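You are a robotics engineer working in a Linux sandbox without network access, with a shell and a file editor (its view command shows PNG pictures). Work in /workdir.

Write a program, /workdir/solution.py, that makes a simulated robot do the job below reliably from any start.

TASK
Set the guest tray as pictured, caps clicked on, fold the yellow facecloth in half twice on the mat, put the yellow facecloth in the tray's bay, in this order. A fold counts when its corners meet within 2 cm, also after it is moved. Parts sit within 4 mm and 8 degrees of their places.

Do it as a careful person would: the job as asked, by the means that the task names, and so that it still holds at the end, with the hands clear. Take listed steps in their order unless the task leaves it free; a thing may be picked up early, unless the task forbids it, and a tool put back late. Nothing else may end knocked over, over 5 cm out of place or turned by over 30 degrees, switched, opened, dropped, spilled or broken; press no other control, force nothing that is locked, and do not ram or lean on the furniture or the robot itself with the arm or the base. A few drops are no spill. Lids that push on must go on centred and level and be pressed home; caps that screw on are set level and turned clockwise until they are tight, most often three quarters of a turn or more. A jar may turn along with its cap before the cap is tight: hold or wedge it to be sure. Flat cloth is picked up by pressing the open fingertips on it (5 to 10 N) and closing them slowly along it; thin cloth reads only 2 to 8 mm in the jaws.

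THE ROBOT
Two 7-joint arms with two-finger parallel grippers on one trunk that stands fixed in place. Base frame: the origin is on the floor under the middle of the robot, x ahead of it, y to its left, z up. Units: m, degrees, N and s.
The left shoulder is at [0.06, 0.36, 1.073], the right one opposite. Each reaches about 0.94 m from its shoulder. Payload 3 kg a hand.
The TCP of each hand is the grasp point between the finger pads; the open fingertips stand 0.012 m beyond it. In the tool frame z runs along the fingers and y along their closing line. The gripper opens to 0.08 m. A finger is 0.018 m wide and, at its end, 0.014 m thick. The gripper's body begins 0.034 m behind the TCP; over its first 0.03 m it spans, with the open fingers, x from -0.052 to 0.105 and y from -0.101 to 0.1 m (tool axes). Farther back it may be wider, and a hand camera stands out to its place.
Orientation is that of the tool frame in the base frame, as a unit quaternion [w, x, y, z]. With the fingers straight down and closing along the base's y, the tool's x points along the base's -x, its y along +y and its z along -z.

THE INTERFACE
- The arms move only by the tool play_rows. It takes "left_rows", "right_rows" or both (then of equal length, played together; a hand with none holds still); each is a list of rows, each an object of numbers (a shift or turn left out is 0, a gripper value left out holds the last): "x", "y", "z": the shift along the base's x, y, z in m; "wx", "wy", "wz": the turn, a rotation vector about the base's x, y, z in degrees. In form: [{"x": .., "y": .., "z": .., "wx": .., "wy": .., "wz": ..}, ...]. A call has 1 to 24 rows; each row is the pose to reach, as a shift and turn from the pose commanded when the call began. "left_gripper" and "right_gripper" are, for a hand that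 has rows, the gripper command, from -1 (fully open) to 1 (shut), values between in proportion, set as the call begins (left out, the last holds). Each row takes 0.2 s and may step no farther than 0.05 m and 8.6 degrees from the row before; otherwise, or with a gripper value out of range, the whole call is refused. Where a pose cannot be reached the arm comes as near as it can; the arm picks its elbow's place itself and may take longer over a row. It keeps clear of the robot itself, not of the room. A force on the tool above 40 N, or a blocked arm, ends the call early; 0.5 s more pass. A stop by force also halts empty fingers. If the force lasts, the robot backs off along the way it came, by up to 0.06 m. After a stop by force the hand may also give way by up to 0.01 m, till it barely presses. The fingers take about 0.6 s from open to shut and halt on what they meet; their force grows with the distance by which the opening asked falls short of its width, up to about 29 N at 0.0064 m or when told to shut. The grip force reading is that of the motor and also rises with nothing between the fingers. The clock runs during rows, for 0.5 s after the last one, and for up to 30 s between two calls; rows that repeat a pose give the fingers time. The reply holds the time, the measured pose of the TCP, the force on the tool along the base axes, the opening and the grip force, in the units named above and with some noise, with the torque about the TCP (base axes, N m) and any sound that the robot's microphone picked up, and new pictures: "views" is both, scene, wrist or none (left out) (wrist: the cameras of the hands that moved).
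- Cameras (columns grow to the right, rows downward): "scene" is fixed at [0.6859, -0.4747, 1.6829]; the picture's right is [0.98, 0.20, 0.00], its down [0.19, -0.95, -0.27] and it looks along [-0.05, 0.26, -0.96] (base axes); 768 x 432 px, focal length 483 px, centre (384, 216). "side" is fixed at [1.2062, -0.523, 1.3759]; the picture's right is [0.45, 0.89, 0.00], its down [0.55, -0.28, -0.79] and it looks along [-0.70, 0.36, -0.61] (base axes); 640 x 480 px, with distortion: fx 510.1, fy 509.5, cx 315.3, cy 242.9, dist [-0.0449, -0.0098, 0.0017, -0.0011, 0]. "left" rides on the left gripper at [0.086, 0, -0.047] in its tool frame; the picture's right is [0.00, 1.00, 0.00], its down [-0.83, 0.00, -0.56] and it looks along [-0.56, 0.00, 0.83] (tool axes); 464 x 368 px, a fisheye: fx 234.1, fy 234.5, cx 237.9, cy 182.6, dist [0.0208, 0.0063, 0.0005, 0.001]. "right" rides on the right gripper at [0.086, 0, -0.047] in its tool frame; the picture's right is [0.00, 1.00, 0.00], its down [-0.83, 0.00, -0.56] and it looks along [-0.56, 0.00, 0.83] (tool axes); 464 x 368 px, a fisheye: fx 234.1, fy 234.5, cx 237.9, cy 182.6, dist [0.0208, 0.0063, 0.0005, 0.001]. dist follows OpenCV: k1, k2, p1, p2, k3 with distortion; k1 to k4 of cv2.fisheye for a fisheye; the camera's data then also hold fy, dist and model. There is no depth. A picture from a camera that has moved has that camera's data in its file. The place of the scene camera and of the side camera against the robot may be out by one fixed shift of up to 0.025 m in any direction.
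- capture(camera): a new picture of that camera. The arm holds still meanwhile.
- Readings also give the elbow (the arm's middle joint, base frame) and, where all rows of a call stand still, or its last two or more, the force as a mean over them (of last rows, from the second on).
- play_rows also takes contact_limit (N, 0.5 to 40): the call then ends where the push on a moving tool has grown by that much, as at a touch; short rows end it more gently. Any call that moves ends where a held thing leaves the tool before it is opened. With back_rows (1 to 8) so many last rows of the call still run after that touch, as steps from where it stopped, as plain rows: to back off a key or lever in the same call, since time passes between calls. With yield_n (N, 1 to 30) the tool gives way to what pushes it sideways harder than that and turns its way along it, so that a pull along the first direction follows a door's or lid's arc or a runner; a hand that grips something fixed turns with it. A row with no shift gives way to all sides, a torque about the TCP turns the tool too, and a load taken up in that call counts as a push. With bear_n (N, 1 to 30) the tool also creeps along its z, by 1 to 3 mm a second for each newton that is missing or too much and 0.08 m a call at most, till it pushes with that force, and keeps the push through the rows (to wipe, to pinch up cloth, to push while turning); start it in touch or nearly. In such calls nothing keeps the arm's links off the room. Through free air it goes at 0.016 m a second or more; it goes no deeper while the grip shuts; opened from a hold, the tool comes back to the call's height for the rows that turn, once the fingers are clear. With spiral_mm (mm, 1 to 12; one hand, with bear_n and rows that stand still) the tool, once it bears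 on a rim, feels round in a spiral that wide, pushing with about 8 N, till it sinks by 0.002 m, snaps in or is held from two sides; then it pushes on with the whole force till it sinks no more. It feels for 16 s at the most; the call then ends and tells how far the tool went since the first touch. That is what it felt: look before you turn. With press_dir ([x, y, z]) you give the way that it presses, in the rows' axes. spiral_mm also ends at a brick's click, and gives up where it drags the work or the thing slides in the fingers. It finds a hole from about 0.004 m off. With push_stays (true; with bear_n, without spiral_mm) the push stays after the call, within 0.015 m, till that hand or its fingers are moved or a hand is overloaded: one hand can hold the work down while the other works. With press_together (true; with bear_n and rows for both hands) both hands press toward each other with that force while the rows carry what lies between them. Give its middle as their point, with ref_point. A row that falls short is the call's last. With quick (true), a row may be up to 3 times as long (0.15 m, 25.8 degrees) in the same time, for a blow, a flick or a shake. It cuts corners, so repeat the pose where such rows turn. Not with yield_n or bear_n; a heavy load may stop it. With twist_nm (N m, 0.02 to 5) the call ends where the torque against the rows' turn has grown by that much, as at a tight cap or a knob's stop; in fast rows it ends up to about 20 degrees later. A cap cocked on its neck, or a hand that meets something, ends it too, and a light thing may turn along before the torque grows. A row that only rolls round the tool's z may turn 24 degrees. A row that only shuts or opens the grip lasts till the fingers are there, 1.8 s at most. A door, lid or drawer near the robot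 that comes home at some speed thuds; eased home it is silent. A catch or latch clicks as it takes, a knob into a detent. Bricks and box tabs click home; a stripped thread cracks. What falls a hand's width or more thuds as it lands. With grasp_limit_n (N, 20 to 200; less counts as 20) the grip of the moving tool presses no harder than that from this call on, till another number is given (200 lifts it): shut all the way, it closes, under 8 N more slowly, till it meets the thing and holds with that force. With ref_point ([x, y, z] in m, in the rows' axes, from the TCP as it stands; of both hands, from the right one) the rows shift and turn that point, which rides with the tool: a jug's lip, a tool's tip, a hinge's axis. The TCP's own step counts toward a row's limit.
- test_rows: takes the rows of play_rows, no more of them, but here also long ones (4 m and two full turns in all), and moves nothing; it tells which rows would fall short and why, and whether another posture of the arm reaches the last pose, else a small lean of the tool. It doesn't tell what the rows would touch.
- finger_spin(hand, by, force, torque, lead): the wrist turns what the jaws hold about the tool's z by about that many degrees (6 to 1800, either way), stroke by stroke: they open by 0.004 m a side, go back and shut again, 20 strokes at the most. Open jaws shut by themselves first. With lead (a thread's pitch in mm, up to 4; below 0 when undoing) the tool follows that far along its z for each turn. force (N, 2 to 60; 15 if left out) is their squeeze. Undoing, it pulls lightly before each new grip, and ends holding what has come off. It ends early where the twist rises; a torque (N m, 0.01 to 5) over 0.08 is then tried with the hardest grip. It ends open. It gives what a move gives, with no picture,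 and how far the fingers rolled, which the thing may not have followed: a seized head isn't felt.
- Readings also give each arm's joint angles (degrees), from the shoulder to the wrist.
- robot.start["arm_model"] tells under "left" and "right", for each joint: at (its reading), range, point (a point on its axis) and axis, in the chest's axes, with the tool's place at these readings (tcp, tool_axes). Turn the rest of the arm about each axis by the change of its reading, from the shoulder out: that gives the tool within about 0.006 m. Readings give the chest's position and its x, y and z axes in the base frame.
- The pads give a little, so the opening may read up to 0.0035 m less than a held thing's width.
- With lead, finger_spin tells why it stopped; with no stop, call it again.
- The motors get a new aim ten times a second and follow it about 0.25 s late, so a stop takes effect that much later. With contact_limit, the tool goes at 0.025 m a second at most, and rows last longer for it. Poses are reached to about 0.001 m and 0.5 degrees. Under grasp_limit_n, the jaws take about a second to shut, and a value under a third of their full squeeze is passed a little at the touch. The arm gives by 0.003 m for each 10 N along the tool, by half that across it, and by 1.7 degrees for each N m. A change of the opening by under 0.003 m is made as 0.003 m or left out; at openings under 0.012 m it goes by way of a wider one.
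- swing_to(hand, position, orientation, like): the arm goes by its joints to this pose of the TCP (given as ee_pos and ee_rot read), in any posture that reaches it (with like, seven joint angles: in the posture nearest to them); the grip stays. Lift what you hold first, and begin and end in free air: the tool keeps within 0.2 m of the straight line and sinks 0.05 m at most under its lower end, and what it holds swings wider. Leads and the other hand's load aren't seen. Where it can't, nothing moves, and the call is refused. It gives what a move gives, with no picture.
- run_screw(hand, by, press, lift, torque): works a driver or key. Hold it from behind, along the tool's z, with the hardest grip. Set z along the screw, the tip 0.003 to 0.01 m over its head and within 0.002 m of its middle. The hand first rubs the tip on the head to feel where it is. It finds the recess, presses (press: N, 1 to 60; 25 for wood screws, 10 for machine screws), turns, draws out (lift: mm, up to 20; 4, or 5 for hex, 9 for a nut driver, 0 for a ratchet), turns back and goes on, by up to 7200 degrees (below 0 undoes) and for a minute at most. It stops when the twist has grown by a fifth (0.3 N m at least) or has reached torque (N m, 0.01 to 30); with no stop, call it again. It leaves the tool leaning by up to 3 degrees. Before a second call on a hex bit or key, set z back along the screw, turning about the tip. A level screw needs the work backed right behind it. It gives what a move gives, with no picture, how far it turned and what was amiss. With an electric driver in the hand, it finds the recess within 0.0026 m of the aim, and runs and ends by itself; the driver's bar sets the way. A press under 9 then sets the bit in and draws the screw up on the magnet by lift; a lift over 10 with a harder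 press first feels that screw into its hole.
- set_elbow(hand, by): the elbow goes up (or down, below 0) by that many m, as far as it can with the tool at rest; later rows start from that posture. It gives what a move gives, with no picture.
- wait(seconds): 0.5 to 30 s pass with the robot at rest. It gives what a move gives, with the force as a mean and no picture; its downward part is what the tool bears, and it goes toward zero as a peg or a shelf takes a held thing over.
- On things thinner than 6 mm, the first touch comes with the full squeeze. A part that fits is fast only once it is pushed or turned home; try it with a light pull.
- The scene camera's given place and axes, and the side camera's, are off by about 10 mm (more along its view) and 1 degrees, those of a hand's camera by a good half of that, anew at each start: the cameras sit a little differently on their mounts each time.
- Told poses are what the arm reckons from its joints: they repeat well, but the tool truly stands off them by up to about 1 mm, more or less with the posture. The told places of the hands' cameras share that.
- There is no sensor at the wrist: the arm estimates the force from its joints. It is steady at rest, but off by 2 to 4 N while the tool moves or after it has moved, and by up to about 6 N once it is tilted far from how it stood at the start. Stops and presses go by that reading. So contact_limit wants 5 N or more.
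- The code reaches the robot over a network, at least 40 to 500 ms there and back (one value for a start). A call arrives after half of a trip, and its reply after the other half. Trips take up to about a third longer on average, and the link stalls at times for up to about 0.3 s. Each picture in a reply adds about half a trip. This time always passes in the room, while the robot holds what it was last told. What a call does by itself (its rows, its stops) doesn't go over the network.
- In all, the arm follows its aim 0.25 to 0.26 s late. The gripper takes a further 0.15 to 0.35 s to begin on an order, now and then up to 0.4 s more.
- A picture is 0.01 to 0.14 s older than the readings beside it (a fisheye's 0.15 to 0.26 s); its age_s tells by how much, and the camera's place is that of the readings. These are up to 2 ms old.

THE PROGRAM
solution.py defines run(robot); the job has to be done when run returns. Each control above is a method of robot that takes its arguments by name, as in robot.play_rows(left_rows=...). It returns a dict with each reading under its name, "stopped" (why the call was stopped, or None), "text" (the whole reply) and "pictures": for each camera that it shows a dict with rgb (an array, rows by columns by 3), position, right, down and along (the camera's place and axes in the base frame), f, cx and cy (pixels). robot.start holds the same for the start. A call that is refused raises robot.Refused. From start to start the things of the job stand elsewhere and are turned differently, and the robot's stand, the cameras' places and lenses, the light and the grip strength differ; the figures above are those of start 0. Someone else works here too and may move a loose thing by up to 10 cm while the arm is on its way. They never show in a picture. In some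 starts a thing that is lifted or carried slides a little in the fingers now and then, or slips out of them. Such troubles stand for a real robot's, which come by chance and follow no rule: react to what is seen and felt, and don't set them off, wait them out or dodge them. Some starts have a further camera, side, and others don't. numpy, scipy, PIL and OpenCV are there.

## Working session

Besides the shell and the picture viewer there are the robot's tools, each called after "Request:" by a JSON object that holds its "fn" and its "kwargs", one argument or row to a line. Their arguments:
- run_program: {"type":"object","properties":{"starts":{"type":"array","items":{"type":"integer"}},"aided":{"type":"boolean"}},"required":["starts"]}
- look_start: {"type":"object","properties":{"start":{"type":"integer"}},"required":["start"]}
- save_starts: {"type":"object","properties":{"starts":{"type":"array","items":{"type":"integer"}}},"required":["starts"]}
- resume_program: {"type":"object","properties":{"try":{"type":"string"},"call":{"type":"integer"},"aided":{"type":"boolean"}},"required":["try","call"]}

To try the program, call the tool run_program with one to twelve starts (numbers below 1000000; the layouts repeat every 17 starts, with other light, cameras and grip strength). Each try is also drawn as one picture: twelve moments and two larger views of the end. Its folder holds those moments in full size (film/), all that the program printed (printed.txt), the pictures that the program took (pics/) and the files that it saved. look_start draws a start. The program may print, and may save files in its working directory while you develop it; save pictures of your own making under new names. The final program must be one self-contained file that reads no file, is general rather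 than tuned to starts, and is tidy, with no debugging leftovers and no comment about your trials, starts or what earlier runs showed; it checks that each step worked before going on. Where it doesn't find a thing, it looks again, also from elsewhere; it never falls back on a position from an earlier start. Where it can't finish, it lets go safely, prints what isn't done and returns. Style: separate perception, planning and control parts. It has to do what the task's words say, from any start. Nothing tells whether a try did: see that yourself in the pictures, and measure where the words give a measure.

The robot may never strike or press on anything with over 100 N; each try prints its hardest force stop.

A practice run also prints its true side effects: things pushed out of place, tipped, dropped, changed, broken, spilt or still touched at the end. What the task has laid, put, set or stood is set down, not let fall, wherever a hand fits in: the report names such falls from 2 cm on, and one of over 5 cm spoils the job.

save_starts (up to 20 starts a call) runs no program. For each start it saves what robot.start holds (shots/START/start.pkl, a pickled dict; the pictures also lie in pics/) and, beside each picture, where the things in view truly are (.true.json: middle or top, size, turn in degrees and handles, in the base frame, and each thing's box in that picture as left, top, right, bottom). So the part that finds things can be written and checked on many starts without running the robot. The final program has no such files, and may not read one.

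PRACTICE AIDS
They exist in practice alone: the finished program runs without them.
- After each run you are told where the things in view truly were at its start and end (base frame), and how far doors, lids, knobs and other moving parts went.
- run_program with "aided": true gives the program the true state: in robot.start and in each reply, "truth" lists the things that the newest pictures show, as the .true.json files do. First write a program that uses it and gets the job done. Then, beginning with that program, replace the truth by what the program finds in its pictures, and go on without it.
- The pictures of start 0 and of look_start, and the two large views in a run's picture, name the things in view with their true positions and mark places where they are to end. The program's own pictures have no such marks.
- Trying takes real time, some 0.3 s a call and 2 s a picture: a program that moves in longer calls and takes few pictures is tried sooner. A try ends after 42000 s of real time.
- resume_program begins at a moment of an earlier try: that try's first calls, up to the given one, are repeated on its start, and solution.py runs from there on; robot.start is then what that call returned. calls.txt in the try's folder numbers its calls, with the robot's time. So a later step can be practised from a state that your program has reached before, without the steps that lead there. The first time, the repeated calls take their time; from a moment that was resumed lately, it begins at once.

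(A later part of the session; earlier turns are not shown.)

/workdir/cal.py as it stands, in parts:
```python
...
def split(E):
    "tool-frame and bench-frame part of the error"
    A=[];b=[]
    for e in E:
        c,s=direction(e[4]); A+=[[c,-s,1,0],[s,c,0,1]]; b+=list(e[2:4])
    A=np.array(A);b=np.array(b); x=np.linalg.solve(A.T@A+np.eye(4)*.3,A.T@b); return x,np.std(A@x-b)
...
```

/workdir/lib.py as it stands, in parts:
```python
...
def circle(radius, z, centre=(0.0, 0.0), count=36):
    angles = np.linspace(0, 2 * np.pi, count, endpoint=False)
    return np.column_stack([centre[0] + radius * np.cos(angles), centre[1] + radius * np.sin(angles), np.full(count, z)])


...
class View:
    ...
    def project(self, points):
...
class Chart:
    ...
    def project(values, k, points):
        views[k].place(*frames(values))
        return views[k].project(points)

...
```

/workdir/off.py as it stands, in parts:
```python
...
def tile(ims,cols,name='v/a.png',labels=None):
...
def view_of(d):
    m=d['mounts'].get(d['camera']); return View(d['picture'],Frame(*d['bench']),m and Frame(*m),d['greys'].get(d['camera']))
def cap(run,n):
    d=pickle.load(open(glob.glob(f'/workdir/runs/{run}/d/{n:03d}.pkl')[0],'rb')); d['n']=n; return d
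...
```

Request:
{"fn": "run_program", "kwargs": {
  "starts": [34,38,39,40,42,43,44,45,47,48,49,50],
  "aided": true
}}

```text
start 34: the program ran to its end; ended at 3020 s after 1349 calls; force stops 4, the hardest at 50 N; side effects: none; picture: runs/041_start34/film.png
truly, at the start (base frame, m): soap dish middle [0.908, -0.235, 0.749], turned -1.0 degrees; soap rest middle [0.868, -0.304, 0.746], turned 9.0 degrees; guest soap middle [0.785, -0.288, 0.749], turned 75.0 degrees; cotton pot middle [0.824, -0.214, 0.763], turned -2.0 degrees; pot lid middle [0.716, -0.33, 0.749], turned -91.0 degrees; shampoo bottle middle [0.661, -0.209, 0.78], turned 4.0 degrees; lotion bottle middle [0.709, -0.258, 0.78], turned 7.0 degrees; shower gel bottle middle [0.71, -0.208, 0.78], turned 11.0 degrees; bath oil bottle middle [0.597, -0.219, 0.78], turned -13.0 degrees; bottle cap middle [0.565, -0.337, 0.748], turned 169.0 degrees; bottle cap middle [0.66, -0.311, 0.748], turned 43.0 degrees; bottle cap middle [0.614, -0.274, 0.748], turned -103.0 degrees; bottle cap middle [0.665, -0.265, 0.748], turned 0.0 degrees; yellow facecloth middle [0.431, -0.164, 0.771], its own corners [[0.386, -0.255, 0.753], [0.436, -0.189, 0.746], [0.484, -0.079, 0.812], [0.371, -0.232, 0.766]], 22% lying open; mat top [0.415, -0.164, 0.743], turned 0.0 degrees; tray's bay top [0.685, -0.084, 0.748], turned 0.0 degrees
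truly, at the end (base frame, m): soap dish middle [0.816, -0.125, 0.757], turned 0.0 degrees; soap rest middle [0.817, -0.125, 0.758], turned 180.0 degrees; guest soap middle [0.817, -0.123, 0.773], turned -180.0 degrees; cotton pot middle [0.9, -0.126, 0.771], turned 62.0 degrees; pot lid middle [0.9, -0.125, 0.796], turned -47.0 degrees; shampoo bottle middle [0.792, -0.035, 0.788], turned 94.0 degrees; lotion bottle middle [0.833, -0.035, 0.788], turned -53.0 degrees; shower gel bottle middle [0.874, -0.035, 0.788], turned -49.0 degrees; bath oil bottle middle [0.915, -0.035, 0.788], turned -74.0 degrees; bottle cap middle [0.792, -0.035, 0.825], turned 157.0 degrees; bottle cap middle [0.833, -0.035, 0.825], turned -47.0 degrees; bottle cap middle [0.874, -0.035, 0.825], turned -133.0 degrees; bottle cap middle [0.915, -0.035, 0.825], turned -30.0 degrees; yellow facecloth middle [0.67, -0.086, 0.763], its own corners [[0.613, -0.018, 0.758], [0.619, -0.039, 0.758], [0.604, -0.029, 0.752], [0.614, -0.037, 0.778]], 26% lying open; mat top [0.415, -0.164, 0.743], turned 0.0 degrees; tray's bay top [0.683, -0.085, 0.748], turned 0.0 degrees
The tray is set and the folded facecloth lies in its bay.

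start 38: the program ran to its end; ended at 1736 s after 756 calls; force stops 2, the hardest at 40 N; side effects: none; picture: runs/041_start38/film.png
truly, at the start (base frame, m): soap dish middle [0.915, -0.174, 0.749], turned 0.0 degrees; soap rest middle [0.908, -0.259, 0.746], turned 119.0 degrees; guest soap middle [0.837, -0.248, 0.749], turned 80.0 degrees; cotton pot middle [0.768, -0.168, 0.763], turned 1.0 degrees; pot lid middle [0.737, -0.237, 0.749], turned 9.0 degrees; shampoo bottle middle [0.645, -0.156, 0.78], turned 2.0 degrees; lotion bottle middle [0.572, -0.298, 0.78], turned 113.0 degrees; shower gel bottle middle [0.604, -0.216, 0.78], turned -120.0 degrees; bath oil bottle middle [0.582, -0.156, 0.78], turned -2.0 degrees; bottle cap middle [0.698, -0.166, 0.748], turned 46.0 degrees; bottle cap middle [0.668, -0.249, 0.748], turned -61.0 degrees; bottle cap middle [0.757, -0.306, 0.748], turned 89.0 degrees; bottle cap middle [0.713, -0.296, 0.748], turned 23.0 degrees; yellow facecloth middle [0.404, -0.079, 0.766], its own corners [[0.369, -0.172, 0.752], [0.412, -0.103, 0.746], [0.541, -0.04, 0.76], [0.342, -0.142, 0.765]], 29% lying open; mat top [0.415, -0.114, 0.743], turned 0.0 degrees; tray's bay top [0.685, -0.034, 0.748], turned 0.0 degrees
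truly, at the end (base frame, m): soap dish middle [0.817, -0.074, 0.757], turned 1.0 degrees; soap rest middle [0.817, -0.074, 0.758], turned -180.0 degrees; guest soap middle [0.818, -0.073, 0.773], turned 180.0 degrees; cotton pot middle [0.9, -0.073, 0.771], turned 31.0 degrees; pot lid middle [0.901, -0.073, 0.796], turned 39.0 degrees; shampoo bottle middle [0.793, 0.016, 0.788], turned 46.0 degrees; lotion bottle middle [0.833, 0.017, 0.788], turned 69.0 degrees; shower gel bottle middle [0.874, 0.017, 0.788], turned 180.0 degrees; bath oil bottle middle [0.879, -0.022, 0.763], turned -96.0 degrees; bottle cap middle [0.793, 0.016, 0.825], turned 30.0 degrees; bottle cap middle [0.833, 0.017, 0.825], turned -74.0 degrees; bottle cap middle [0.874, 0.017, 0.825], turned -5.0 degrees; bottle cap middle [0.713, -0.296, 0.748], turned 23.0 degrees; yellow facecloth middle [0.427, -0.138, 0.746], its own corners [[0.299, -0.009, 0.746], [0.554, -0.01, 0.749], [0.553, -0.267, 0.749], [0.299, -0.261, 0.746]], 99% lying open; mat top [0.415, -0.114, 0.743], turned 0.0 degrees; tray's bay top [0.684, -0.034, 0.748], turned 0.0 degrees
Stopped: the cloth would not lie flat.
Not done: put the orange bottle in its place; put the orange cap in its place; fold the facecloth and put it in the bay.

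start 39: the program ran to its end; ended at 2856 s after 1281 calls; force stops 1, the hardest at 40 N; side effects: none; picture: runs/041_start39/film.png
truly, at the start (base frame, m): soap dish middle [0.928, -0.237, 0.749], turned -3.0 degrees; soap rest middle [0.92, -0.325, 0.746], turned 112.0 degrees; guest soap middle [0.816, -0.331, 0.749], turned -179.0 degrees; cotton pot middle [0.828, -0.22, 0.763], turned 13.0 degrees; pot lid middle [0.749, -0.285, 0.749], turned -1.0 degrees; shampoo bottle middle [0.607, -0.262, 0.78], turned 10.0 degrees; lotion bottle middle [0.689, -0.276, 0.78], turned -13.0 degrees; shower gel bottle middle [0.701, -0.213, 0.78], turned -26.0 degrees; bath oil bottle middle [0.61, -0.33, 0.78], turned -73.0 degrees; bottle cap middle [0.736, -0.353, 0.748], turned -131.0 degrees; bottle cap middle [0.667, -0.353, 0.748], turned 30.0 degrees; bottle cap middle [0.626, -0.204, 0.748], turned 24.0 degrees; bottle cap middle [0.816, -0.281, 0.748], turned -102.0 degrees; yellow facecloth middle [0.401, -0.178, 0.767], its own corners [[0.374, -0.273, 0.752], [0.408, -0.199, 0.746], [0.527, -0.147, 0.783], [0.346, -0.246, 0.758]], 28% lying open; mat top [0.415, -0.164, 0.743], turned 0.0 degrees; tray's bay top [0.685, -0.084, 0.748], turned 0.0 degrees
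truly, at the end (base frame, m): soap dish middle [0.818, -0.123, 0.757], turned 0.0 degrees; soap rest middle [0.819, -0.123, 0.758], turned -179.0 degrees; guest soap middle [0.818, -0.126, 0.773], turned 180.0 degrees; cotton pot middle [0.901, -0.123, 0.771], turned 44.0 degrees; pot lid middle [0.901, -0.124, 0.796], turned 44.0 degrees; shampoo bottle middle [0.792, -0.034, 0.788], turned 44.0 degrees; lotion bottle middle [0.833, -0.034, 0.788], turned -73.0 degrees; shower gel bottle middle [0.874, -0.033, 0.788], turned -87.0 degrees; bath oil bottle middle [0.915, -0.033, 0.788], turned -118.0 degrees; bottle cap middle [0.792, -0.034, 0.825], turned -142.0 degrees; bottle cap middle [0.833, -0.034, 0.825], turned 15.0 degrees; bottle cap middle [0.874, -0.033, 0.825], turned -37.0 degrees; bottle cap middle [0.915, -0.033, 0.825], turned -133.0 degrees; yellow facecloth middle [0.679, -0.086, 0.762], its own corners [[0.652, -0.031, 0.751], [0.626, -0.037, 0.757], [0.611, -0.007, 0.77], [0.626, -0.041, 0.774]], 31% lying open; mat top [0.415, -0.164, 0.743], turned 0.0 degrees; tray's bay top [0.683, -0.085, 0.748], turned 0.0 degrees
The tray is set and the folded facecloth lies in its bay.

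start 40: the program ran to its end; ended at 2994 s after 1320 calls; force stops 1, the hardest at 40 N; side effects: none; picture: runs/041_start40/film.png
truly, at the start (base frame, m): soap dish middle [0.778, -0.537, 0.749], turned -50.0 degrees; soap rest middle [0.718, -0.573, 0.746], turned -50.0 degrees; guest soap middle [0.639, -0.544, 0.749], turned -153.0 degrees; cotton pot middle [0.639, -0.454, 0.763], turned -47.0 degrees; pot lid middle [0.578, -0.481, 0.749], turned -44.0 degrees; shampoo bottle middle [0.569, -0.298, 0.78], turned -43.0 degrees; lotion bottle middle [0.495, -0.389, 0.78], turned 110.0 degrees; shower gel bottle middle [0.717, -0.461, 0.78], turned 113.0 degrees; bath oil bottle middle [0.611, -0.343, 0.78], turned -127.0 degrees; bottle cap middle [0.412, -0.349, 0.748], turned -36.0 degrees; bottle cap middle [0.555, -0.433, 0.748], turned 37.0 degrees; bottle cap middle [0.544, -0.349, 0.748], turned -26.0 degrees; bottle cap middle [0.673, -0.413, 0.748], turned 31.0 degrees; yellow facecloth middle [0.51, -0.127, 0.768], its own corners [[0.41, -0.138, 0.753], [0.494, -0.141, 0.746], [0.622, -0.227, 0.767], [0.418, -0.107, 0.77]], 30% lying open; mat top [0.46, -0.126, 0.743], turned -45.0 degrees; tray's bay top [0.708, -0.26, 0.748], turned -45.0 degrees
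truly, at the end (base frame, m): soap dish middle [0.773, -0.382, 0.757], turned -45.0 degrees; soap rest middle [0.773, -0.382, 0.758], turned -46.0 degrees; guest soap middle [0.773, -0.383, 0.773], turned 135.0 degrees; cotton pot middle [0.831, -0.44, 0.771], turned -27.0 degrees; pot lid middle [0.831, -0.44, 0.796], turned -17.0 degrees; shampoo bottle middle [0.819, -0.3, 0.788], turned -43.0 degrees; lotion bottle middle [0.848, -0.329, 0.788], turned -160.0 degrees; shower gel bottle middle [0.877, -0.358, 0.788], turned -145.0 degrees; bath oil bottle middle [0.906, -0.387, 0.788], turned -37.0 degrees; bottle cap middle [0.819, -0.3, 0.825], turned 26.0 degrees; bottle cap middle [0.848, -0.329, 0.825], turned 178.0 degrees; bottle cap middle [0.877, -0.358, 0.825], turned 30.0 degrees; bottle cap middle [0.906, -0.387, 0.825], turned 119.0 degrees; yellow facecloth middle [0.348, -0.132, 0.754], its own corners [[0.334, -0.023, 0.746], [0.254, -0.142, 0.756], [0.253, -0.156, 0.754], [0.257, -0.139, 0.749]], 36% lying open; mat top [0.46, -0.126, 0.743], turned -45.0 degrees; tray's bay top [0.707, -0.258, 0.748], turned -45.0 degrees
The tray is set and the folded facecloth lies in its bay.

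start 42: the program ran to its end; ended at 2911 s after 1390 calls; force stops 6, the hardest at 63 N; side effects: none; picture: runs/041_start42/film.png
truly, at the start (base frame, m): soap dish middle [0.907, -0.134, 0.749], turned -1.0 degrees; soap rest middle [0.908, -0.224, 0.746], turned -84.0 degrees; guest soap middle [0.831, -0.225, 0.749], turned 119.0 degrees; cotton pot middle [0.804, -0.12, 0.763], turned 24.0 degrees; pot lid middle [0.732, -0.173, 0.749], turned 171.0 degrees; shampoo bottle middle [0.645, -0.113, 0.78], turned 8.0 degrees; lotion bottle middle [0.742, -0.108, 0.78], turned 13.0 degrees; shower gel bottle middle [0.741, -0.242, 0.78], turned -7.0 degrees; bath oil bottle middle [0.595, -0.103, 0.78], turned 1.0 degrees; bottle cap middle [0.583, -0.243, 0.748], turned 132.0 degrees; bottle cap middle [0.668, -0.178, 0.748], turned -15.0 degrees; bottle cap middle [0.584, -0.17, 0.748], turned 151.0 degrees; bottle cap middle [0.67, -0.232, 0.748], turned -81.0 degrees; yellow facecloth middle [0.386, -0.041, 0.765], its own corners [[0.3, -0.092, 0.752], [0.378, -0.061, 0.746], [0.521, -0.095, 0.764], [0.295, -0.06, 0.759]], 31% lying open; mat top [0.415, -0.064, 0.743], turned 0.0 degrees; tray's bay top [0.685, 0.016, 0.748], turned 0.0 degrees
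truly, at the end (base frame, m): soap dish middle [0.816, -0.026, 0.757], turned 0.0 degrees; soap rest middle [0.816, -0.027, 0.758], turned -1.0 degrees; guest soap middle [0.814, -0.025, 0.773], turned 179.0 degrees; cotton pot middle [0.899, -0.026, 0.771], turned 54.0 degrees; pot lid middle [0.899, -0.026, 0.796], turned -159.0 degrees; shampoo bottle middle [0.792, 0.064, 0.788], turned 69.0 degrees; lotion bottle middle [0.833, 0.064, 0.788], turned 163.0 degrees; shower gel bottle middle [0.874, 0.064, 0.788], turned -67.0 degrees; bath oil bottle middle [0.914, 0.064, 0.788], turned -71.0 degrees; bottle cap middle [0.792, 0.064, 0.825], turned -136.0 degrees; bottle cap middle [0.833, 0.064, 0.825], turned 91.0 degrees; bottle cap middle [0.874, 0.064, 0.825], turned 121.0 degrees; bottle cap middle [0.914, 0.064, 0.825], turned -113.0 degrees; yellow facecloth middle [0.678, 0.018, 0.761], its own corners [[0.617, 0.085, 0.758], [0.609, 0.065, 0.758], [0.616, 0.072, 0.751], [0.631, 0.078, 0.772]], 27% lying open; mat top [0.415, -0.064, 0.743], turned 0.0 degrees; tray's bay top [0.683, 0.014, 0.748], turned 0.0 degrees
The tray is set and the folded facecloth lies in its bay.

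start 43: the program ran to its end; ended at 2935 s after 1321 calls; force stops 0; side effects: none; picture: runs/041_start43/film.png
truly, at the start (base frame, m): soap dish middle [0.819, -0.462, 0.749], turned -41.0 degrees; soap rest middle [0.785, -0.536, 0.746], turned -25.0 degrees; guest soap middle [0.726, -0.433, 0.749], turned 52.0 degrees; cotton pot middle [0.785, -0.378, 0.763], turned -48.0 degrees; pot lid middle [0.67, -0.383, 0.749], turned -51.0 degrees; shampoo bottle middle [0.653, -0.245, 0.78], turned -59.0 degrees; lotion bottle middle [0.612, -0.344, 0.78], turned -114.0 degrees; shower gel bottle middle [0.699, -0.278, 0.78], turned -42.0 degrees; bath oil bottle middle [0.658, -0.312, 0.78], turned -54.0 degrees; bottle cap middle [0.58, -0.289, 0.748], turned -26.0 degrees; bottle cap middle [0.523, -0.321, 0.748], turned -112.0 degrees; bottle cap middle [0.562, -0.364, 0.748], turned -154.0 degrees; bottle cap middle [0.683, -0.472, 0.748], turned 129.0 degrees; yellow facecloth middle [0.478, -0.055, 0.765], its own corners [[0.387, -0.092, 0.755], [0.467, -0.075, 0.746], [0.606, -0.125, 0.758], [0.385, -0.063, 0.759]], 32% lying open; mat top [0.531, -0.056, 0.743], turned -45.0 degrees; tray's bay top [0.778, -0.19, 0.748], turned -45.0 degrees
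truly, at the end (base frame, m): soap dish middle [0.844, -0.311, 0.757], turned -45.0 degrees; soap rest middle [0.844, -0.311, 0.758], turned -44.0 degrees; guest soap middle [0.844, -0.31, 0.773], turned 135.0 degrees; cotton pot middle [0.902, -0.368, 0.771], turned -72.0 degrees; pot lid middle [0.903, -0.368, 0.796], turned -37.0 degrees; shampoo bottle middle [0.89, -0.229, 0.788], turned -89.0 degrees; lotion bottle middle [0.919, -0.258, 0.788], turned -23.0 degrees; shower gel bottle middle [0.948, -0.287, 0.788], turned 49.0 degrees; bath oil bottle middle [0.976, -0.315, 0.788], turned 38.0 degrees; bottle cap middle [0.89, -0.229, 0.825], turned 21.0 degrees; bottle cap middle [0.919, -0.258, 0.825], turned -96.0 degrees; bottle cap middle [0.948, -0.287, 0.825], turned -94.0 degrees; bottle cap middle [0.976, -0.315, 0.825], turned -153.0 degrees; yellow facecloth middle [0.773, -0.18, 0.761], its own corners [[0.766, -0.093, 0.751], [0.755, -0.096, 0.763], [0.772, -0.096, 0.762], [0.778, -0.104, 0.768]], 26% lying open; mat top [0.531, -0.056, 0.743], turned -45.0 degrees; tray's bay top [0.777, -0.188, 0.748], turned -45.0 degrees
The tray is set and the folded facecloth lies in its bay.

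start 44: the program ran to its end; ended at 2811 s after 1286 calls; force stops 0; side effects: none; picture: runs/041_start44/film.png
truly, at the start (base frame, m): soap dish middle [0.785, -0.54, 0.749], turned -28.0 degrees; soap rest middle [0.709, -0.569, 0.746], turned -51.0 degrees; guest soap middle [0.65, -0.53, 0.749], turned 49.0 degrees; cotton pot middle [0.708, -0.468, 0.763], turned -50.0 degrees; pot lid middle [0.607, -0.436, 0.749], turned -140.0 degrees; shampoo bottle middle [0.671, -0.412, 0.78], turned -172.0 degrees; lotion bottle middle [0.589, -0.36, 0.78], turned 161.0 degrees; shower gel bottle middle [0.526, -0.41, 0.78], turned 56.0 degrees; bath oil bottle middle [0.522, -0.312, 0.78], turned -43.0 degrees; bottle cap middle [0.497, -0.358, 0.748], turned -68.0 degrees; bottle cap middle [0.464, -0.403, 0.748], turned -127.0 degrees; bottle cap middle [0.583, -0.492, 0.748], turned -13.0 degrees; bottle cap middle [0.433, -0.373, 0.748], turned 131.0 degrees; yellow facecloth middle [0.483, -0.068, 0.77], its own corners [[0.386, -0.066, 0.753], [0.464, -0.079, 0.746], [0.552, -0.185, 0.766], [0.406, -0.038, 0.755]], 27% lying open; mat top [0.46, -0.126, 0.743], turned -45.0 degrees; tray's bay top [0.708, -0.26, 0.748], turned -45.0 degrees
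truly, at the end (base frame, m): soap dish middle [0.775, -0.38, 0.757], turned -45.0 degrees; soap rest middle [0.775, -0.381, 0.758], turned -45.0 degrees; guest soap middle [0.775, -0.38, 0.773], turned 135.0 degrees; cotton pot middle [0.834, -0.438, 0.771], turned -35.0 degrees; pot lid middle [0.834, -0.438, 0.796], turned -109.0 degrees; shampoo bottle middle [0.82, -0.299, 0.788], turned -172.0 degrees; lotion bottle middle [0.849, -0.327, 0.788], turned -108.0 degrees; shower gel bottle middle [0.878, -0.356, 0.788], turned 146.0 degrees; bath oil bottle middle [0.907, -0.384, 0.788], turned 47.0 degrees; bottle cap middle [0.82, -0.299, 0.825], turned -8.0 degrees; bottle cap middle [0.849, -0.327, 0.825], turned -22.0 degrees; bottle cap middle [0.878, -0.356, 0.825], turned 62.0 degrees; bottle cap middle [0.907, -0.384, 0.825], turned -169.0 degrees; yellow facecloth middle [0.701, -0.26, 0.762], its own corners [[0.699, -0.18, 0.751], [0.69, -0.178, 0.753], [0.694, -0.17, 0.762], [0.703, -0.182, 0.769]], 27% lying open; mat top [0.46, -0.126, 0.743], turned -45.0 degrees; tray's bay top [0.707, -0.258, 0.748], turned -45.0 degrees
The tray is set and the folded facecloth lies in its bay.

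start 45: the program ran to its end; ended at 2865 s after 1323 calls; force stops 0; side effects: none; picture: runs/041_start45/film.png
truly, at the start (base frame, m): soap dish middle [0.851, -0.455, 0.749], turned -37.0 degrees; soap rest middle [0.797, -0.507, 0.746], turned -47.0 degrees; guest soap middle [0.683, -0.457, 0.749], turned 61.0 degrees; cotton pot middle [0.756, -0.42, 0.763], turned -57.0 degrees; pot lid middle [0.637, -0.379, 0.749], turned -46.0 degrees; shampoo bottle middle [0.665, -0.256, 0.78], turned -45.0 degrees; lotion bottle middle [0.798, -0.611, 0.78], turned 15.0 degrees; shower gel bottle middle [0.569, -0.34, 0.78], turned -176.0 degrees; bath oil bottle middle [0.629, -0.209, 0.78], turned -49.0 degrees; bottle cap middle [0.716, -0.359, 0.748], turned -64.0 degrees; bottle cap middle [0.603, -0.293, 0.748], turned -65.0 degrees; bottle cap middle [0.513, -0.286, 0.748], turned 51.0 degrees; bottle cap middle [0.7, -0.286, 0.748], turned 129.0 degrees; yellow facecloth middle [0.555, -0.036, 0.767], its own corners [[0.457, -0.011, 0.753], [0.535, -0.047, 0.746], [0.598, -0.161, 0.779], [0.483, 0.016, 0.757]], 27% lying open; mat top [0.531, -0.056, 0.743], turned -45.0 degrees; tray's bay top [0.778, -0.19, 0.748], turned -45.0 degrees
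truly, at the end (base frame, m): soap dish middle [0.843, -0.308, 0.757], turned -45.0 degrees; soap rest middle [0.843, -0.308, 0.758], turned -45.0 degrees; guest soap middle [0.842, -0.31, 0.773], turned 135.0 degrees; cotton pot middle [0.902, -0.367, 0.771], turned -59.0 degrees; pot lid middle [0.902, -0.366, 0.796], turned -31.0 degrees; shampoo bottle middle [0.888, -0.228, 0.788], turned -60.0 degrees; lotion bottle middle [0.918, -0.256, 0.788], turned 123.0 degrees; shower gel bottle middle [0.946, -0.285, 0.788], turned -85.0 degrees; bath oil bottle middle [0.975, -0.313, 0.788], turned 26.0 degrees; bottle cap middle [0.888, -0.228, 0.825], turned -20.0 degrees; bottle cap middle [0.918, -0.256, 0.825], turned -2.0 degrees; bottle cap middle [0.946, -0.285, 0.825], turned 97.0 degrees; bottle cap middle [0.975, -0.313, 0.825], turned -174.0 degrees; yellow facecloth middle [0.776, -0.183, 0.761], its own corners [[0.775, -0.1, 0.758], [0.775, -0.098, 0.752], [0.781, -0.105, 0.775], [0.777, -0.095, 0.763]], 26% lying open; mat top [0.531, -0.056, 0.743], turned -45.0 degrees; tray's bay top [0.775, -0.187, 0.748], turned -45.0 degrees
The tray is set and the folded facecloth lies in its bay.

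start 47: the program ran to its end; ended at 2960 s after 1324 calls; force stops 0; side effects: none; picture: runs/041_start47/film.png
truly, at the start (base frame, m): soap dish middle [0.866, -0.468, 0.749], turned -54.0 degrees; soap rest middle [0.823, -0.522, 0.746], turned -49.0 degrees; guest soap middle [0.726, -0.448, 0.749], turned 145.0 degrees; cotton pot middle [0.792, -0.395, 0.763], turned -139.0 degrees; pot lid middle [0.701, -0.333, 0.749], turned 101.0 degrees; shampoo bottle middle [0.646, -0.25, 0.78], turned -51.0 degrees; lotion bottle middle [0.798, -0.616, 0.78], turned 112.0 degrees; shower gel bottle middle [0.571, -0.292, 0.78], turned -10.0 degrees; bath oil bottle middle [0.496, -0.298, 0.78], turned -167.0 degrees; bottle cap middle [0.563, -0.361, 0.748], turned 44.0 degrees; bottle cap middle [0.611, -0.336, 0.748], turned 144.0 degrees; bottle cap middle [0.65, -0.446, 0.748], turned -52.0 degrees; bottle cap middle [0.63, -0.386, 0.748], turned -73.0 degrees; yellow facecloth middle [0.51, -0.086, 0.766], its own corners [[0.41, -0.091, 0.757], [0.492, -0.101, 0.746], [0.613, -0.194, 0.757], [0.423, -0.063, 0.765]], 30% lying open; mat top [0.531, -0.056, 0.743], turned -45.0 degrees; tray's bay top [0.778, -0.19, 0.748], turned -45.0 degrees
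truly, at the end (base frame, m): soap dish middle [0.842, -0.312, 0.757], turned 135.0 degrees; soap rest middle [0.841, -0.312, 0.758], turned 134.0 degrees; guest soap middle [0.844, -0.313, 0.773], turned 135.0 degrees; cotton pot middle [0.901, -0.369, 0.771], turned -138.0 degrees; pot lid middle [0.901, -0.369, 0.796], turned 116.0 degrees; shampoo bottle middle [0.89, -0.23, 0.788], turned -36.0 degrees; lotion bottle middle [0.918, -0.258, 0.788], turned -144.0 degrees; shower gel bottle middle [0.947, -0.287, 0.788], turned 64.0 degrees; bath oil bottle middle [0.976, -0.316, 0.788], turned -85.0 degrees; bottle cap middle [0.89, -0.23, 0.825], turned 104.0 degrees; bottle cap middle [0.918, -0.258, 0.825], turned -171.0 degrees; bottle cap middle [0.947, -0.287, 0.825], turned 7.0 degrees; bottle cap middle [0.976, -0.316, 0.825], turned 5.0 degrees; yellow facecloth middle [0.773, -0.177, 0.763], its own corners [[0.791, -0.094, 0.754], [0.756, -0.103, 0.767], [0.765, -0.086, 0.768], [0.769, -0.111, 0.776]], 26% lying open; mat top [0.531, -0.056, 0.743], turned -45.0 degrees; tray's bay top [0.776, -0.188, 0.748], turned -45.0 degrees
The tray is set and the folded facecloth lies in its bay.

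start 48: the program ran to its end; ended at 1514 s after 733 calls; force stops 2, the hardest at 40 N; side effects: none; picture: runs/041_start48/film.png
truly, at the start (base frame, m): soap dish middle [0.922, -0.179, 0.749], turned -9.0 degrees; soap rest middle [0.89, -0.277, 0.746], turned -49.0 degrees; guest soap middle [0.821, -0.259, 0.749], turned 91.0 degrees; cotton pot middle [0.833, -0.178, 0.763], turned -9.0 degrees; pot lid middle [0.757, -0.259, 0.749], turned -147.0 degrees; shampoo bottle middle [0.649, -0.161, 0.78], turned -6.0 degrees; lotion bottle middle [0.715, -0.164, 0.78], turned 2.0 degrees; shower gel bottle middle [0.769, -0.17, 0.78], turned 2.0 degrees; bath oil bottle middle [0.601, -0.212, 0.78], turned 106.0 degrees; bottle cap middle [0.688, -0.308, 0.748], turned 108.0 degrees; bottle cap middle [0.69, -0.264, 0.748], turned 153.0 degrees; bottle cap middle [0.621, -0.265, 0.748], turned -63.0 degrees; bottle cap middle [0.682, -0.211, 0.748], turned 14.0 degrees; yellow facecloth middle [0.401, -0.152, 0.766], its own corners [[0.332, -0.226, 0.757], [0.399, -0.176, 0.746], [0.544, -0.165, 0.759], [0.323, -0.193, 0.761]], 29% lying open; mat top [0.415, -0.114, 0.743], turned 0.0 degrees; tray's bay top [0.685, -0.034, 0.748], turned 0.0 degrees
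truly, at the end (base frame, m): soap dish middle [0.817, -0.074, 0.757], turned 0.0 degrees; soap rest middle [0.816, -0.074, 0.758], turned 0.0 degrees; guest soap middle [0.817, -0.074, 0.773], turned 179.0 degrees; cotton pot middle [0.9, -0.073, 0.771], turned 36.0 degrees; pot lid middle [0.9, -0.073, 0.796], turned -118.0 degrees; shampoo bottle middle [0.792, 0.016, 0.788], turned 39.0 degrees; lotion bottle middle [0.833, 0.016, 0.788], turned -44.0 degrees; shower gel bottle middle [0.874, 0.016, 0.788], turned -29.0 degrees; bath oil bottle middle [0.914, 0.017, 0.788], turned 50.0 degrees; bottle cap middle [0.792, 0.016, 0.825], turned 93.0 degrees; bottle cap middle [0.833, 0.016, 0.825], turned -155.0 degrees; bottle cap middle [0.874, 0.016, 0.825], turned -93.0 degrees; bottle cap middle [0.914, 0.017, 0.825], turned -16.0 degrees; yellow facecloth middle [0.381, -0.147, 0.751], its own corners [[0.428, -0.219, 0.746], [0.418, -0.299, 0.749], [0.484, -0.054, 0.747], [0.308, 0.001, 0.753]], 60% lying open; mat top [0.415, -0.114, 0.743], turned 0.0 degrees; tray's bay top [0.683, -0.034, 0.748], turned 0.0 degrees
Stopped: the cloth would not lie flat.
Not done: fold the facecloth and put it in the bay.

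start 49: the program ran to its end; ended at 3449 s after 1593 calls; force stops 1, the hardest at 55 N; side effects: none; picture: runs/041_start49/film.png
truly, at the start (base frame, m): soap dish middle [0.937, -0.234, 0.749], turned 6.0 degrees; soap rest middle [0.907, -0.311, 0.746], turned -4.0 degrees; guest soap middle [0.824, -0.327, 0.749], turned 63.0 degrees; cotton pot middle [0.824, -0.213, 0.763], turned -9.0 degrees; pot lid middle [0.752, -0.321, 0.749], turned 153.0 degrees; shampoo bottle middle [0.542, -0.351, 0.78], turned -165.0 degrees; lotion bottle middle [0.708, -0.247, 0.78], turned 25.0 degrees; shower gel bottle middle [0.761, -0.247, 0.78], turned 3.0 degrees; bath oil bottle middle [0.594, -0.205, 0.78], turned -2.0 degrees; bottle cap middle [0.596, -0.331, 0.748], turned -6.0 degrees; bottle cap middle [0.646, -0.333, 0.748], turned -37.0 degrees; bottle cap middle [0.607, -0.285, 0.748], turned -3.0 degrees; bottle cap middle [0.653, -0.273, 0.748], turned -102.0 degrees; yellow facecloth middle [0.428, -0.187, 0.766], its own corners [[0.373, -0.27, 0.756], [0.431, -0.212, 0.746], [0.574, -0.168, 0.754], [0.359, -0.246, 0.769]], 30% lying open; mat top [0.415, -0.164, 0.743], turned 0.0 degrees; tray's bay top [0.685, -0.084, 0.748], turned 0.0 degrees
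truly, at the end (base frame, m): soap dish middle [0.94, -0.232, 0.749], turned 6.0 degrees; soap rest middle [0.971, -0.142, 0.746], turned 0.0 degrees; guest soap middle [0.824, -0.327, 0.749], turned 63.0 degrees; cotton pot middle [0.9, -0.127, 0.771], turned 18.0 degrees; pot lid middle [0.9, -0.128, 0.796], turned -163.0 degrees; shampoo bottle middle [0.792, -0.037, 0.788], turned -119.0 degrees; lotion bottle middle [0.833, -0.037, 0.788], turned -20.0 degrees; shower gel bottle middle [0.874, -0.037, 0.788], turned -51.0 degrees; bath oil bottle middle [0.915, -0.038, 0.788], turned -62.0 degrees; bottle cap middle [0.792, -0.037, 0.825], turned -24.0 degrees; bottle cap middle [0.833, -0.037, 0.825], turned -79.0 degrees; bottle cap middle [0.874, -0.037, 0.825], turned -34.0 degrees; bottle cap middle [0.915, -0.038, 0.825], turned -137.0 degrees; yellow facecloth middle [0.362, -0.262, 0.761], its own corners [[0.319, -0.32, 0.792], [0.309, -0.319, 0.753], [0.347, -0.322, 0.758], [0.364, -0.298, 0.757]], 23% lying open; mat top [0.415, -0.164, 0.743], turned 0.0 degrees; tray's bay top [0.683, -0.086, 0.748], turned 0.0 degrees
Not done: put the soap dish in its place; put the soap rest in its place; put the soap in its place.

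start 50: the program ran to its end; ended at 3020 s after 1249 calls; force stops 1, the hardest at 49 N; side effects: none; picture: runs/041_start50/film.png
truly, at the start (base frame, m): soap dish middle [0.841, -0.445, 0.749], turned -54.0 degrees; soap rest middle [0.773, -0.48, 0.746], turned -47.0 degrees; guest soap middle [0.714, -0.427, 0.749], turned 39.0 degrees; cotton pot middle [0.764, -0.367, 0.763], turned -56.0 degrees; pot lid middle [0.657, -0.335, 0.749], turned 127.0 degrees; shampoo bottle middle [0.665, -0.256, 0.78], turned -45.0 degrees; lotion bottle middle [0.714, -0.294, 0.78], turned -48.0 degrees; shower gel bottle middle [0.734, -0.539, 0.78], turned 77.0 degrees; bath oil bottle middle [0.599, -0.228, 0.78], turned -58.0 degrees; bottle cap middle [0.651, -0.409, 0.748], turned 38.0 degrees; bottle cap middle [0.607, -0.296, 0.748], turned 146.0 degrees; bottle cap middle [0.574, -0.341, 0.748], turned -127.0 degrees; bottle cap middle [0.447, -0.237, 0.748], turned -4.0 degrees; yellow facecloth middle [0.501, -0.046, 0.766], its own corners [[0.402, -0.074, 0.755], [0.486, -0.066, 0.746], [0.622, -0.131, 0.768], [0.41, -0.041, 0.766]], 30% lying open; mat top [0.531, -0.056, 0.743], turned -45.0 degrees; tray's bay top [0.778, -0.19, 0.748], turned -45.0 degrees
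truly, at the end (base frame, m): soap dish middle [0.841, -0.311, 0.757], turned -45.0 degrees; soap rest middle [0.841, -0.311, 0.758], turned -46.0 degrees; guest soap middle [0.842, -0.311, 0.773], turned 134.0 degrees; cotton pot middle [0.901, -0.37, 0.771], turned -59.0 degrees; pot lid middle [0.901, -0.37, 0.796], turned 141.0 degrees; shampoo bottle middle [0.889, -0.23, 0.788], turned 15.0 degrees; lotion bottle middle [0.918, -0.259, 0.788], turned 40.0 degrees; shower gel bottle middle [0.945, -0.288, 0.788], turned -178.0 degrees; bath oil bottle middle [0.975, -0.316, 0.788], turned 15.0 degrees; bottle cap middle [0.889, -0.23, 0.825], turned 98.0 degrees; bottle cap middle [0.918, -0.259, 0.825], turned -110.0 degrees; bottle cap middle [0.945, -0.288, 0.825], turned -64.0 degrees; bottle cap middle [0.975, -0.316, 0.825], turned 40.0 degrees; yellow facecloth middle [0.77, -0.187, 0.762], its own corners [[0.777, -0.109, 0.771], [0.767, -0.103, 0.752], [0.765, -0.107, 0.758], [0.767, -0.098, 0.765]], 26% lying open; mat top [0.531, -0.056, 0.743], turned -45.0 degrees; tray's bay top [0.776, -0.188, 0.748], turned -45.0 degrees
The tray is set and the folded facecloth lies in its bay.
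```

```bash
cd /workdir && cat > st.py <<'E'
"st.py RUN: table of the cloth study"
import sys,glob,json,numpy as np
def rounds(n):
    out=[]
    for r in sorted(glob.glob(f'/workdir/runs/{n:03d}_start*')):
        for l in open(r+'/log.txt'):
            if l.startswith('> P '):
                d=json.loads(l[4:]); d['C']=np.array(d['C'])
                if d['k']=='par':
                    C=d['C']; c=C.mean(0); q=lambda sx,sy:int(np.argmax((C-c)[:,:2]@[sx,sy]))
                    out.append(dict(run=r.split('/')[-1],order=[q(-1,-1),q(1,-1),q(1,1),q(-1,1)]))
                d['C']=d['C'][out[-1]['order']]; out[-1][d['k']]=d
    return out
def uv(R,k,way=None):
    D=R[k]['C'][1:,:2]-R[k]['C'][0,:2]; w=np.radians(way if way is not None else -90 if k[:2] in('F1','F2') or k=='F3p' else 180)
    return D@[np.cos(w),np.sin(w)],D@[-np.sin(w),np.cos(w)]
def mx(R,k): C=R[k]['C'][:,:2]; return np.linalg.norm(C[:,None]-C,axis=2).max()
def f1(R,k='F1'): C=R[k]['C']; return np.r_[C[0,:2]-C[1,:2],C[3,:2]-C[2,:2]]
I=lambda a:','.join('%d'%round(x) for x in a)
if __name__=='__main__':
    for R in rounds(int(sys.argv[1])):
        p=R['par']; s=R['run'][9:]+' '+' '.join('%s%g'%(k[:2],round(v*(1000 if abs(v)<.2 else 100 if v<1 else 1))) for k,v in p.items() if k not in'knC')
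        if 'F1' in R: s+=' |1 '+I(f1(R))+'X'*(not R['F1']['ok'])
        if 'F2p' in R: s+=' w%.0f'%(1000*R['F2p']['w'][0])
        for k in('F2','F3','F4'):
            if k=='F3' and 'F3p' in R: s+=' w%.0f'%(1000*R['F3p']['w'][0])
            if k in R: s+=' |%s '%k[1]+('%s/%s'%(I(uv(R,k)[0]),I(uv(R,k)[1])))*(k!='F4')+'=%d'%mx(R,k)+'X'*(not R[k]['ok'])
        print(s)
E
python st.py 41
```

```text
34 sk11 ti9 op54 sh69 la60 |1 -5,16,16,15 w9 |2 16,15,8/5,-8,-5=17 w16 |3 5,15,5/3,-23,-16=27
34 sk11 ti9 op44 sh67 la60 |1 -5,15,27,17 w11 |2 15,-3,3/2,-27,-12=34 w18 |3 21,12,14/14,-24,-8=39 |4 =40
34 sk8 ti13 op54 sh62 la120 |1 0,9,22,14 w11 |2 12,36,36/1,-12,7=37 w19 |3 2,28,30/-5,-20,-4=34 |4 =32
34 sk11 ti13 op44 sh56 la30 |1 1,17,28,17 w11 |2 17,0,6/-1,-36,-18=38X
34 sk9 ti9 op54 sh53 la30 |1 -5,12,26,13 w11 |2 13,10,8/2,-15,6=21
34 sk7 ti13 op44 sh47 la30 |1 -2,7,15,9 w10 |2 6,11,-2/2,-12,-1=16 w18 |3 -43,-32,-45/4,-13,-10=46 |4 =60
34 sk13 ti9 op54 sh59 la30 |1 -5,10,9,12 w8 |2 10,14,7/1,-19,-8=23 w14 |3 -16,-10,-14/9,-12,2=21 |4 =21
39 sk6 ti13 op54 sh75 la60 |1 -7,10,21,14 w7 |2 10,15,9/3,-13,11=24 w15 |3 13,19,15/5,-15,-1=24 |4 =20
39 sk7 ti9 op54 sh66 la120 |1 -3,6,13,10 w7 |2 4,1,-10/3,-22,-12=25 w16 |3 -17,-17,-32/2,-20,-21=38 |4 =21
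39 sk6 ti9 op54 sh60 la30 |1 -5,4,11,8 w12 |2 4,4,-8/3,-8,2=15 w20 |3 2,6,-8/5,-7,-3=14 |4 =15
39 sk15 ti13 op54 sh72 la60 |1 2,6,-8,26 w8 |2 6,-32,-80/-4,8,-3=86X
39 sk9 ti9 op54 sh70 la30 |1 -5,2,51,21 w9 |2 4,20,12/2,-15,25=40 w18 |3 26,41,26/6,-24,10=47X
40 sk9 ti9 op54 sh60 la60 |1 -2,6,-13,6 w8 |2 2,8,-11/-1,9,-10=26 w18 |3 -1,2,-23/-3,6,-16=33 |4 =32
40 sk11 ti13 op54 sh58 la60 |1 -11,13,23,24 w8 |2 15,14,16/13,-7,10=20 w15 |3 32,28,25/20,-3,4=38 |4 =37
40 sk7 ti9 op44 sh64 la90 |1 -7,8,18,16 w9 |2 10,33,30/4,-3,11=32 w14 |3 13,33,23/10,6,19=33 |4 =22
40 sk15 ti13 op54 sh71 la90 |1 -32,13,6,27 w9 |2 15,17,12/25,21,26=28 w17 |3 14,19,18/30,29,30=35X
40 sk15 ti13 op44 sh49 la90 |1 -19,18,44,37 w8 |2 20,7,23/13,-32,6=47X
40 sk12 ti9 op54 sh69 la30 |1 -8,5,8,15 w9 |2 5,9,-2/8,2,4=11 w18 |3 3,7,-17/6,1,-4=24 |4 =20
40 sk9 ti13 op44 sh66 la60 |1 -11,16,17,20 w3 |2 15,4,-136/9,0,-28=155X
42 sk13 ti13 op54 sh52 la90 |1 -7,15,22,19 w13 |2 15,-2,1/5,-13,3=24 w16 |3 3,-11,-24/5,-11,-3=28 |4 =27
42 sk8 ti13 op44 sh62 la30 |1 -10,6,13,14 w3 |2 6,-23,-162/6,-7,-31=171X
42 sk12 ti13 op44 sh47 la90 |1 -18,12,-3,17 w11 |2 11,13,4/15,16,7=20 w20 |3 1,7,-9/17,19,2=23
42 sk13 ti9 op44 sh47 la90 |1 -4,17,19,19 w7 |2 9,7,-8/4,-9,4=19 w21 |3 1,6,-8/4,-6,-2=14 |4 =13
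42 sk6 ti13 op44 sh62 la30 |1 -5,14,20,19 w4 |2 14,-7,-14/6,-18,12=31 w19 |3 4,-16,-16/3,-17,-1=28 |4 =23
42 sk13 ti13 op44 sh55 la90 |1 -11,15,20,21 w4 |2 16,5,-3/8,-10,12=23 w17 |3 8,0,-12/10,-10,4=21 |4 =25
43 sk9 ti9 op44 sh52 la120 |1 -10,11,13,16 w5 |2 9,9,-7/11,6,16=18 w18 |3 -4,-7,-22/8,3,12=24 |4 =16
43 sk7 ti9 op54 sh68 la30 |1 -15,18,28,20 w8 |2 17,-1,1/13,-13,8=31 w18 |3 19,1,4/12,-15,4=32 |4 =25
43 sk10 ti13 op44 sh62 la30 |1 -6,14,20,23 w7 |2 16,-16,-19/4,-21,4=40 w14 |3 -2,-29,-37/1,-22,-8=38 |4 =37X
43 sk8 ti13 op54 sh64 la90 |1 -13,13,11,16 w8 |2 8,11,1/11,-1,6=13 w20 |3 3,8,-11/11,2,1=18
43 sk14 ti9 op54 sh55 la30 |1 -10,17,20,26 w9 |2 18,7,7/9,-13,6=24 w14 |3 6,-4,-5/4,-14,-5=20X
43 sk11 ti13 op44 sh47 la120 |1 -13,16,18,22 w7 |2 14,1,-10/10,-1,10=24 w19 |3 6,-6,-14/14,3,6=21 |4 =24
44 sk12 ti13 op44 sh65 la60 |1 -4,18,28,23 w6 |2 18,13,17/6,-21,3=27 w17 |3 35,28,33/18,-7,8=38 |4 =33
44 sk8 ti9 op44 sh52 la60 |1 -7,10,6,14 w8 |2 12,15,5/3,-8,-5=16 w17 |3 8,14,4/3,-10,-9=17
44 sk13 ti13 op54 sh51 la90 |1 -8,18,8,25 w10 |2 14,16,4/6,0,1=15 w18 |3 3,6,-11/3,-3,-6=16 |4 =15
44 sk14 ti13 op54 sh52 la60 |1 7,16,31,25 w8 |2 16,11,5/-7,6,1=17 w17 |3 22,21,11/-4,-18,-1=27 |4 =27
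44 sk12 ti13 op44 sh70 la30 |1 -7,17,12,16 w9 |2 6,30,14/3,-11,-6=32 w15 |3 3,25,8/2,-12,-11=27 |4 =20
44 sk7 ti9 op44 sh67 la60 |1 -3,13,16,16 w8 |2 13,13,-1/3,-9,5=19 w16 |3 8,10,-5/5,-6,-6=17 |4 =15
45 sk9 ti13 op44 sh59 la120 |1 -4,10,10,13 w11 |2 11,12,-2/5,-1,11=18 w18 |3 1,6,-18/4,0,-4=23 |4 =21
45 sk8 ti13 op54 sh50 la30 |1 -2,9,25,16 w9 |2 11,15,6/2,-9,16=26 w16 |3 5,6,-1/2,-13,0=15 |4 =17
45 sk6 ti9 op54 sh51 la120 |1 -23,1,12,13 w13 |2 0,-12,-10/24,1,8=26 w15 |3 -3,-10,-8/25,1,6=25 |4 =31
45 sk13 ti13 op54 sh63 la120 |1 0,14,20,22 w9 |2 13,50,49/3,-15,-1=52 w15 |3 -17,21,23/8,-7,6=41 |4 =43
45 sk12 ti13 op44 sh53 la120 |1 -30,22,16,22 w6 |2 21,16,-4/30,18,20=36 w17 |3 14,5,-10/32,16,17=35 |4 =36X
45 sk16 ti13 op44 sh70 la60 |1 -7,18,23,20 w9 |2 20,-1,4/7,-17,0=32 w18 |3 18,2,4/11,-18,-1=32 |4 =27
45 sk9 ti13 op44 sh70 la30 |1 -2,6,13,11 w9 |2 6,13,-4/2,1,13=21 w17 |3 -1,1,-9/1,-4,1=10
47 sk11 ti13 op54 sh70 la120 |1 -6,9,7,14 w12 |2 10,6,-4/6,-2,-1=14 w19 |3 -1,-1,-15/3,-7,-9=18 |4 =13
47 sk16 ti13 op54 sh68 la90 |1 -14,14,22,26 w8 |2 15,79,78/16,2,18=79 w18 |3 12,74,75/1,-29,-11=79X
47 sk10 ti9 op44 sh57 la30 |1 -16,8,10,17 w7 |2 7,0,4/16,48,20=48 w16 |3 -14,-16,-11/13,47,14=50 |4 =50
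47 sk8 ti9 op54 sh64 la30 |1 -10,8,18,15 w9 |2 9,4,4/4,-12,6=17 w18 |3 7,3,1/3,-13,-9=16 |4 =14
47 sk13 ti9 op44 sh70 la90 |1 -11,16,40,31 w6 |2 16,-9,-2/13,-15,16=38 w14 |3 -5,-23,-18/19,-12,18=36 |4 =36
49 sk10 ti13 op44 sh65 la120 |1 -2,6,10,16 w8 |2 6,12,4/2,-13,-6=17 w14 |3 -7,-2,-14/4,-11,-10=17 |4 =14
49 sk16 ti9 op54 sh68 la90 |1 -7,14,9,19 w8 |2 11,38,30/4,-7,-4=38 w17 |3 -24,3,-8/5,-12,-14=31 |4 =27
49 sk9 ti13 op44 sh71 la30 |1 -7,5,-14,9 w8 |2 5,12,2/7,25,3=27 w15 |3 2,10,-8/6,19,-1=26
49 sk7 ti13 op44 sh56 la30 |1 2,2,18,18X
49 sk12 ti13 op54 sh54 la90 |1 -3,12,18,15 w9 |2 11,12,-2/5,-6,13=23 w17 |3 12,13,5/7,-7,1=14 |4 =14
49 sk15 ti9 op54 sh71 la120 |1 -7,14,23,21 w8 |2 13,8,8/7,-20,-4=27 w17 |3 0,3,-3/9,-22,-13=31 |4 =32
49 sk12 ti9 op54 sh47 la90 |1 -36,2,23,25 w8 |2 3,-21,1/38,55,10=58X
50 sk12 ti13 op44 sh54 la30 |1 -9,11,18,20 w5 |2 11,-1,-5/5,-15,-2=22 w16 |3 6,-9,-14/7,-15,-11=27
50 sk11 ti9 op54 sh50 la60 |1 -256,-4,-252,-6X
50 sk8 ti13 op44 sh58 la60 |1 -7,11,17,17 w6 |2 9,13,-2/6,1,12=18 w17 |3 1,7,-11/3,0,3=18
50 sk8 ti9 op54 sh52 la120 |1 -11,9,26,22 w7 |2 9,16,6/12,5,21=21 w17 |3 3,7,-7/9,-3,3=15
50 sk15 ti9 op54 sh57 la30 |1 -12,15,16,24 w8 |2 16,18,11/13,12,15=21 w17 |3 18,15,7/11,5,13=21
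50 sk8 ti13 op54 sh56 la90 |1 -6,8,15,12 w8 |2 8,33,17/3,-1,6=33 w15 |3 3,28,12/1,4,4=28 |4 =19
50 sk12 ti9 op54 sh67 la30 |1 -6,11,15,19 w8 |2 8,11,-4/5,-6,4=18 w17 |3 -4,-3,-18/0,-13,-13=22 |4 =14
```

```bash
cd /workdir && cat > ob.py <<'E'
"ob.py RUN key which(0 back,1 front,2 oblique) from count: crops round the open corner"
from off import *
from st import *
n,key,w,a,c=int(sys.argv[1]),sys.argv[2],int(sys.argv[3]),int(sys.argv[4]),int(sys.argv[5]); ims=[];lab=[]
for R in [R for R in rounds(n) if key in R and R[key]['pics'][w]][a:a+c]:
    v=view_of(cap(R['run'],R[key]['pics'][w])); P=v.project(R[key]['C']/1000); m=P.mean(0); hw,hh=(78,52) if w==2 else (39,26); s=156/hw
    M=np.array([[s,0,s*(hw*.7-m[0])],[0,s,s*(hh-m[1])]]); im=cv2.warpAffine(v.rgb,M,(312,208),flags=cv2.INTER_CUBIC)
    for k,p in enumerate(P): q=(M@[*p,1]).astype(int); cv2.circle(im,q,2,(255,0,0),1); cv2.putText(im,str(k+1),q+[-12,3],0,.35,(0,0,255),1)
    ims.append(im); lab.append(R['run'][9:]+' %d'%mx(R,key))
tile(ims,5,labels=lab)
E
./py ob.py 41 F3 2 10 20
```

```text
(no output)
```

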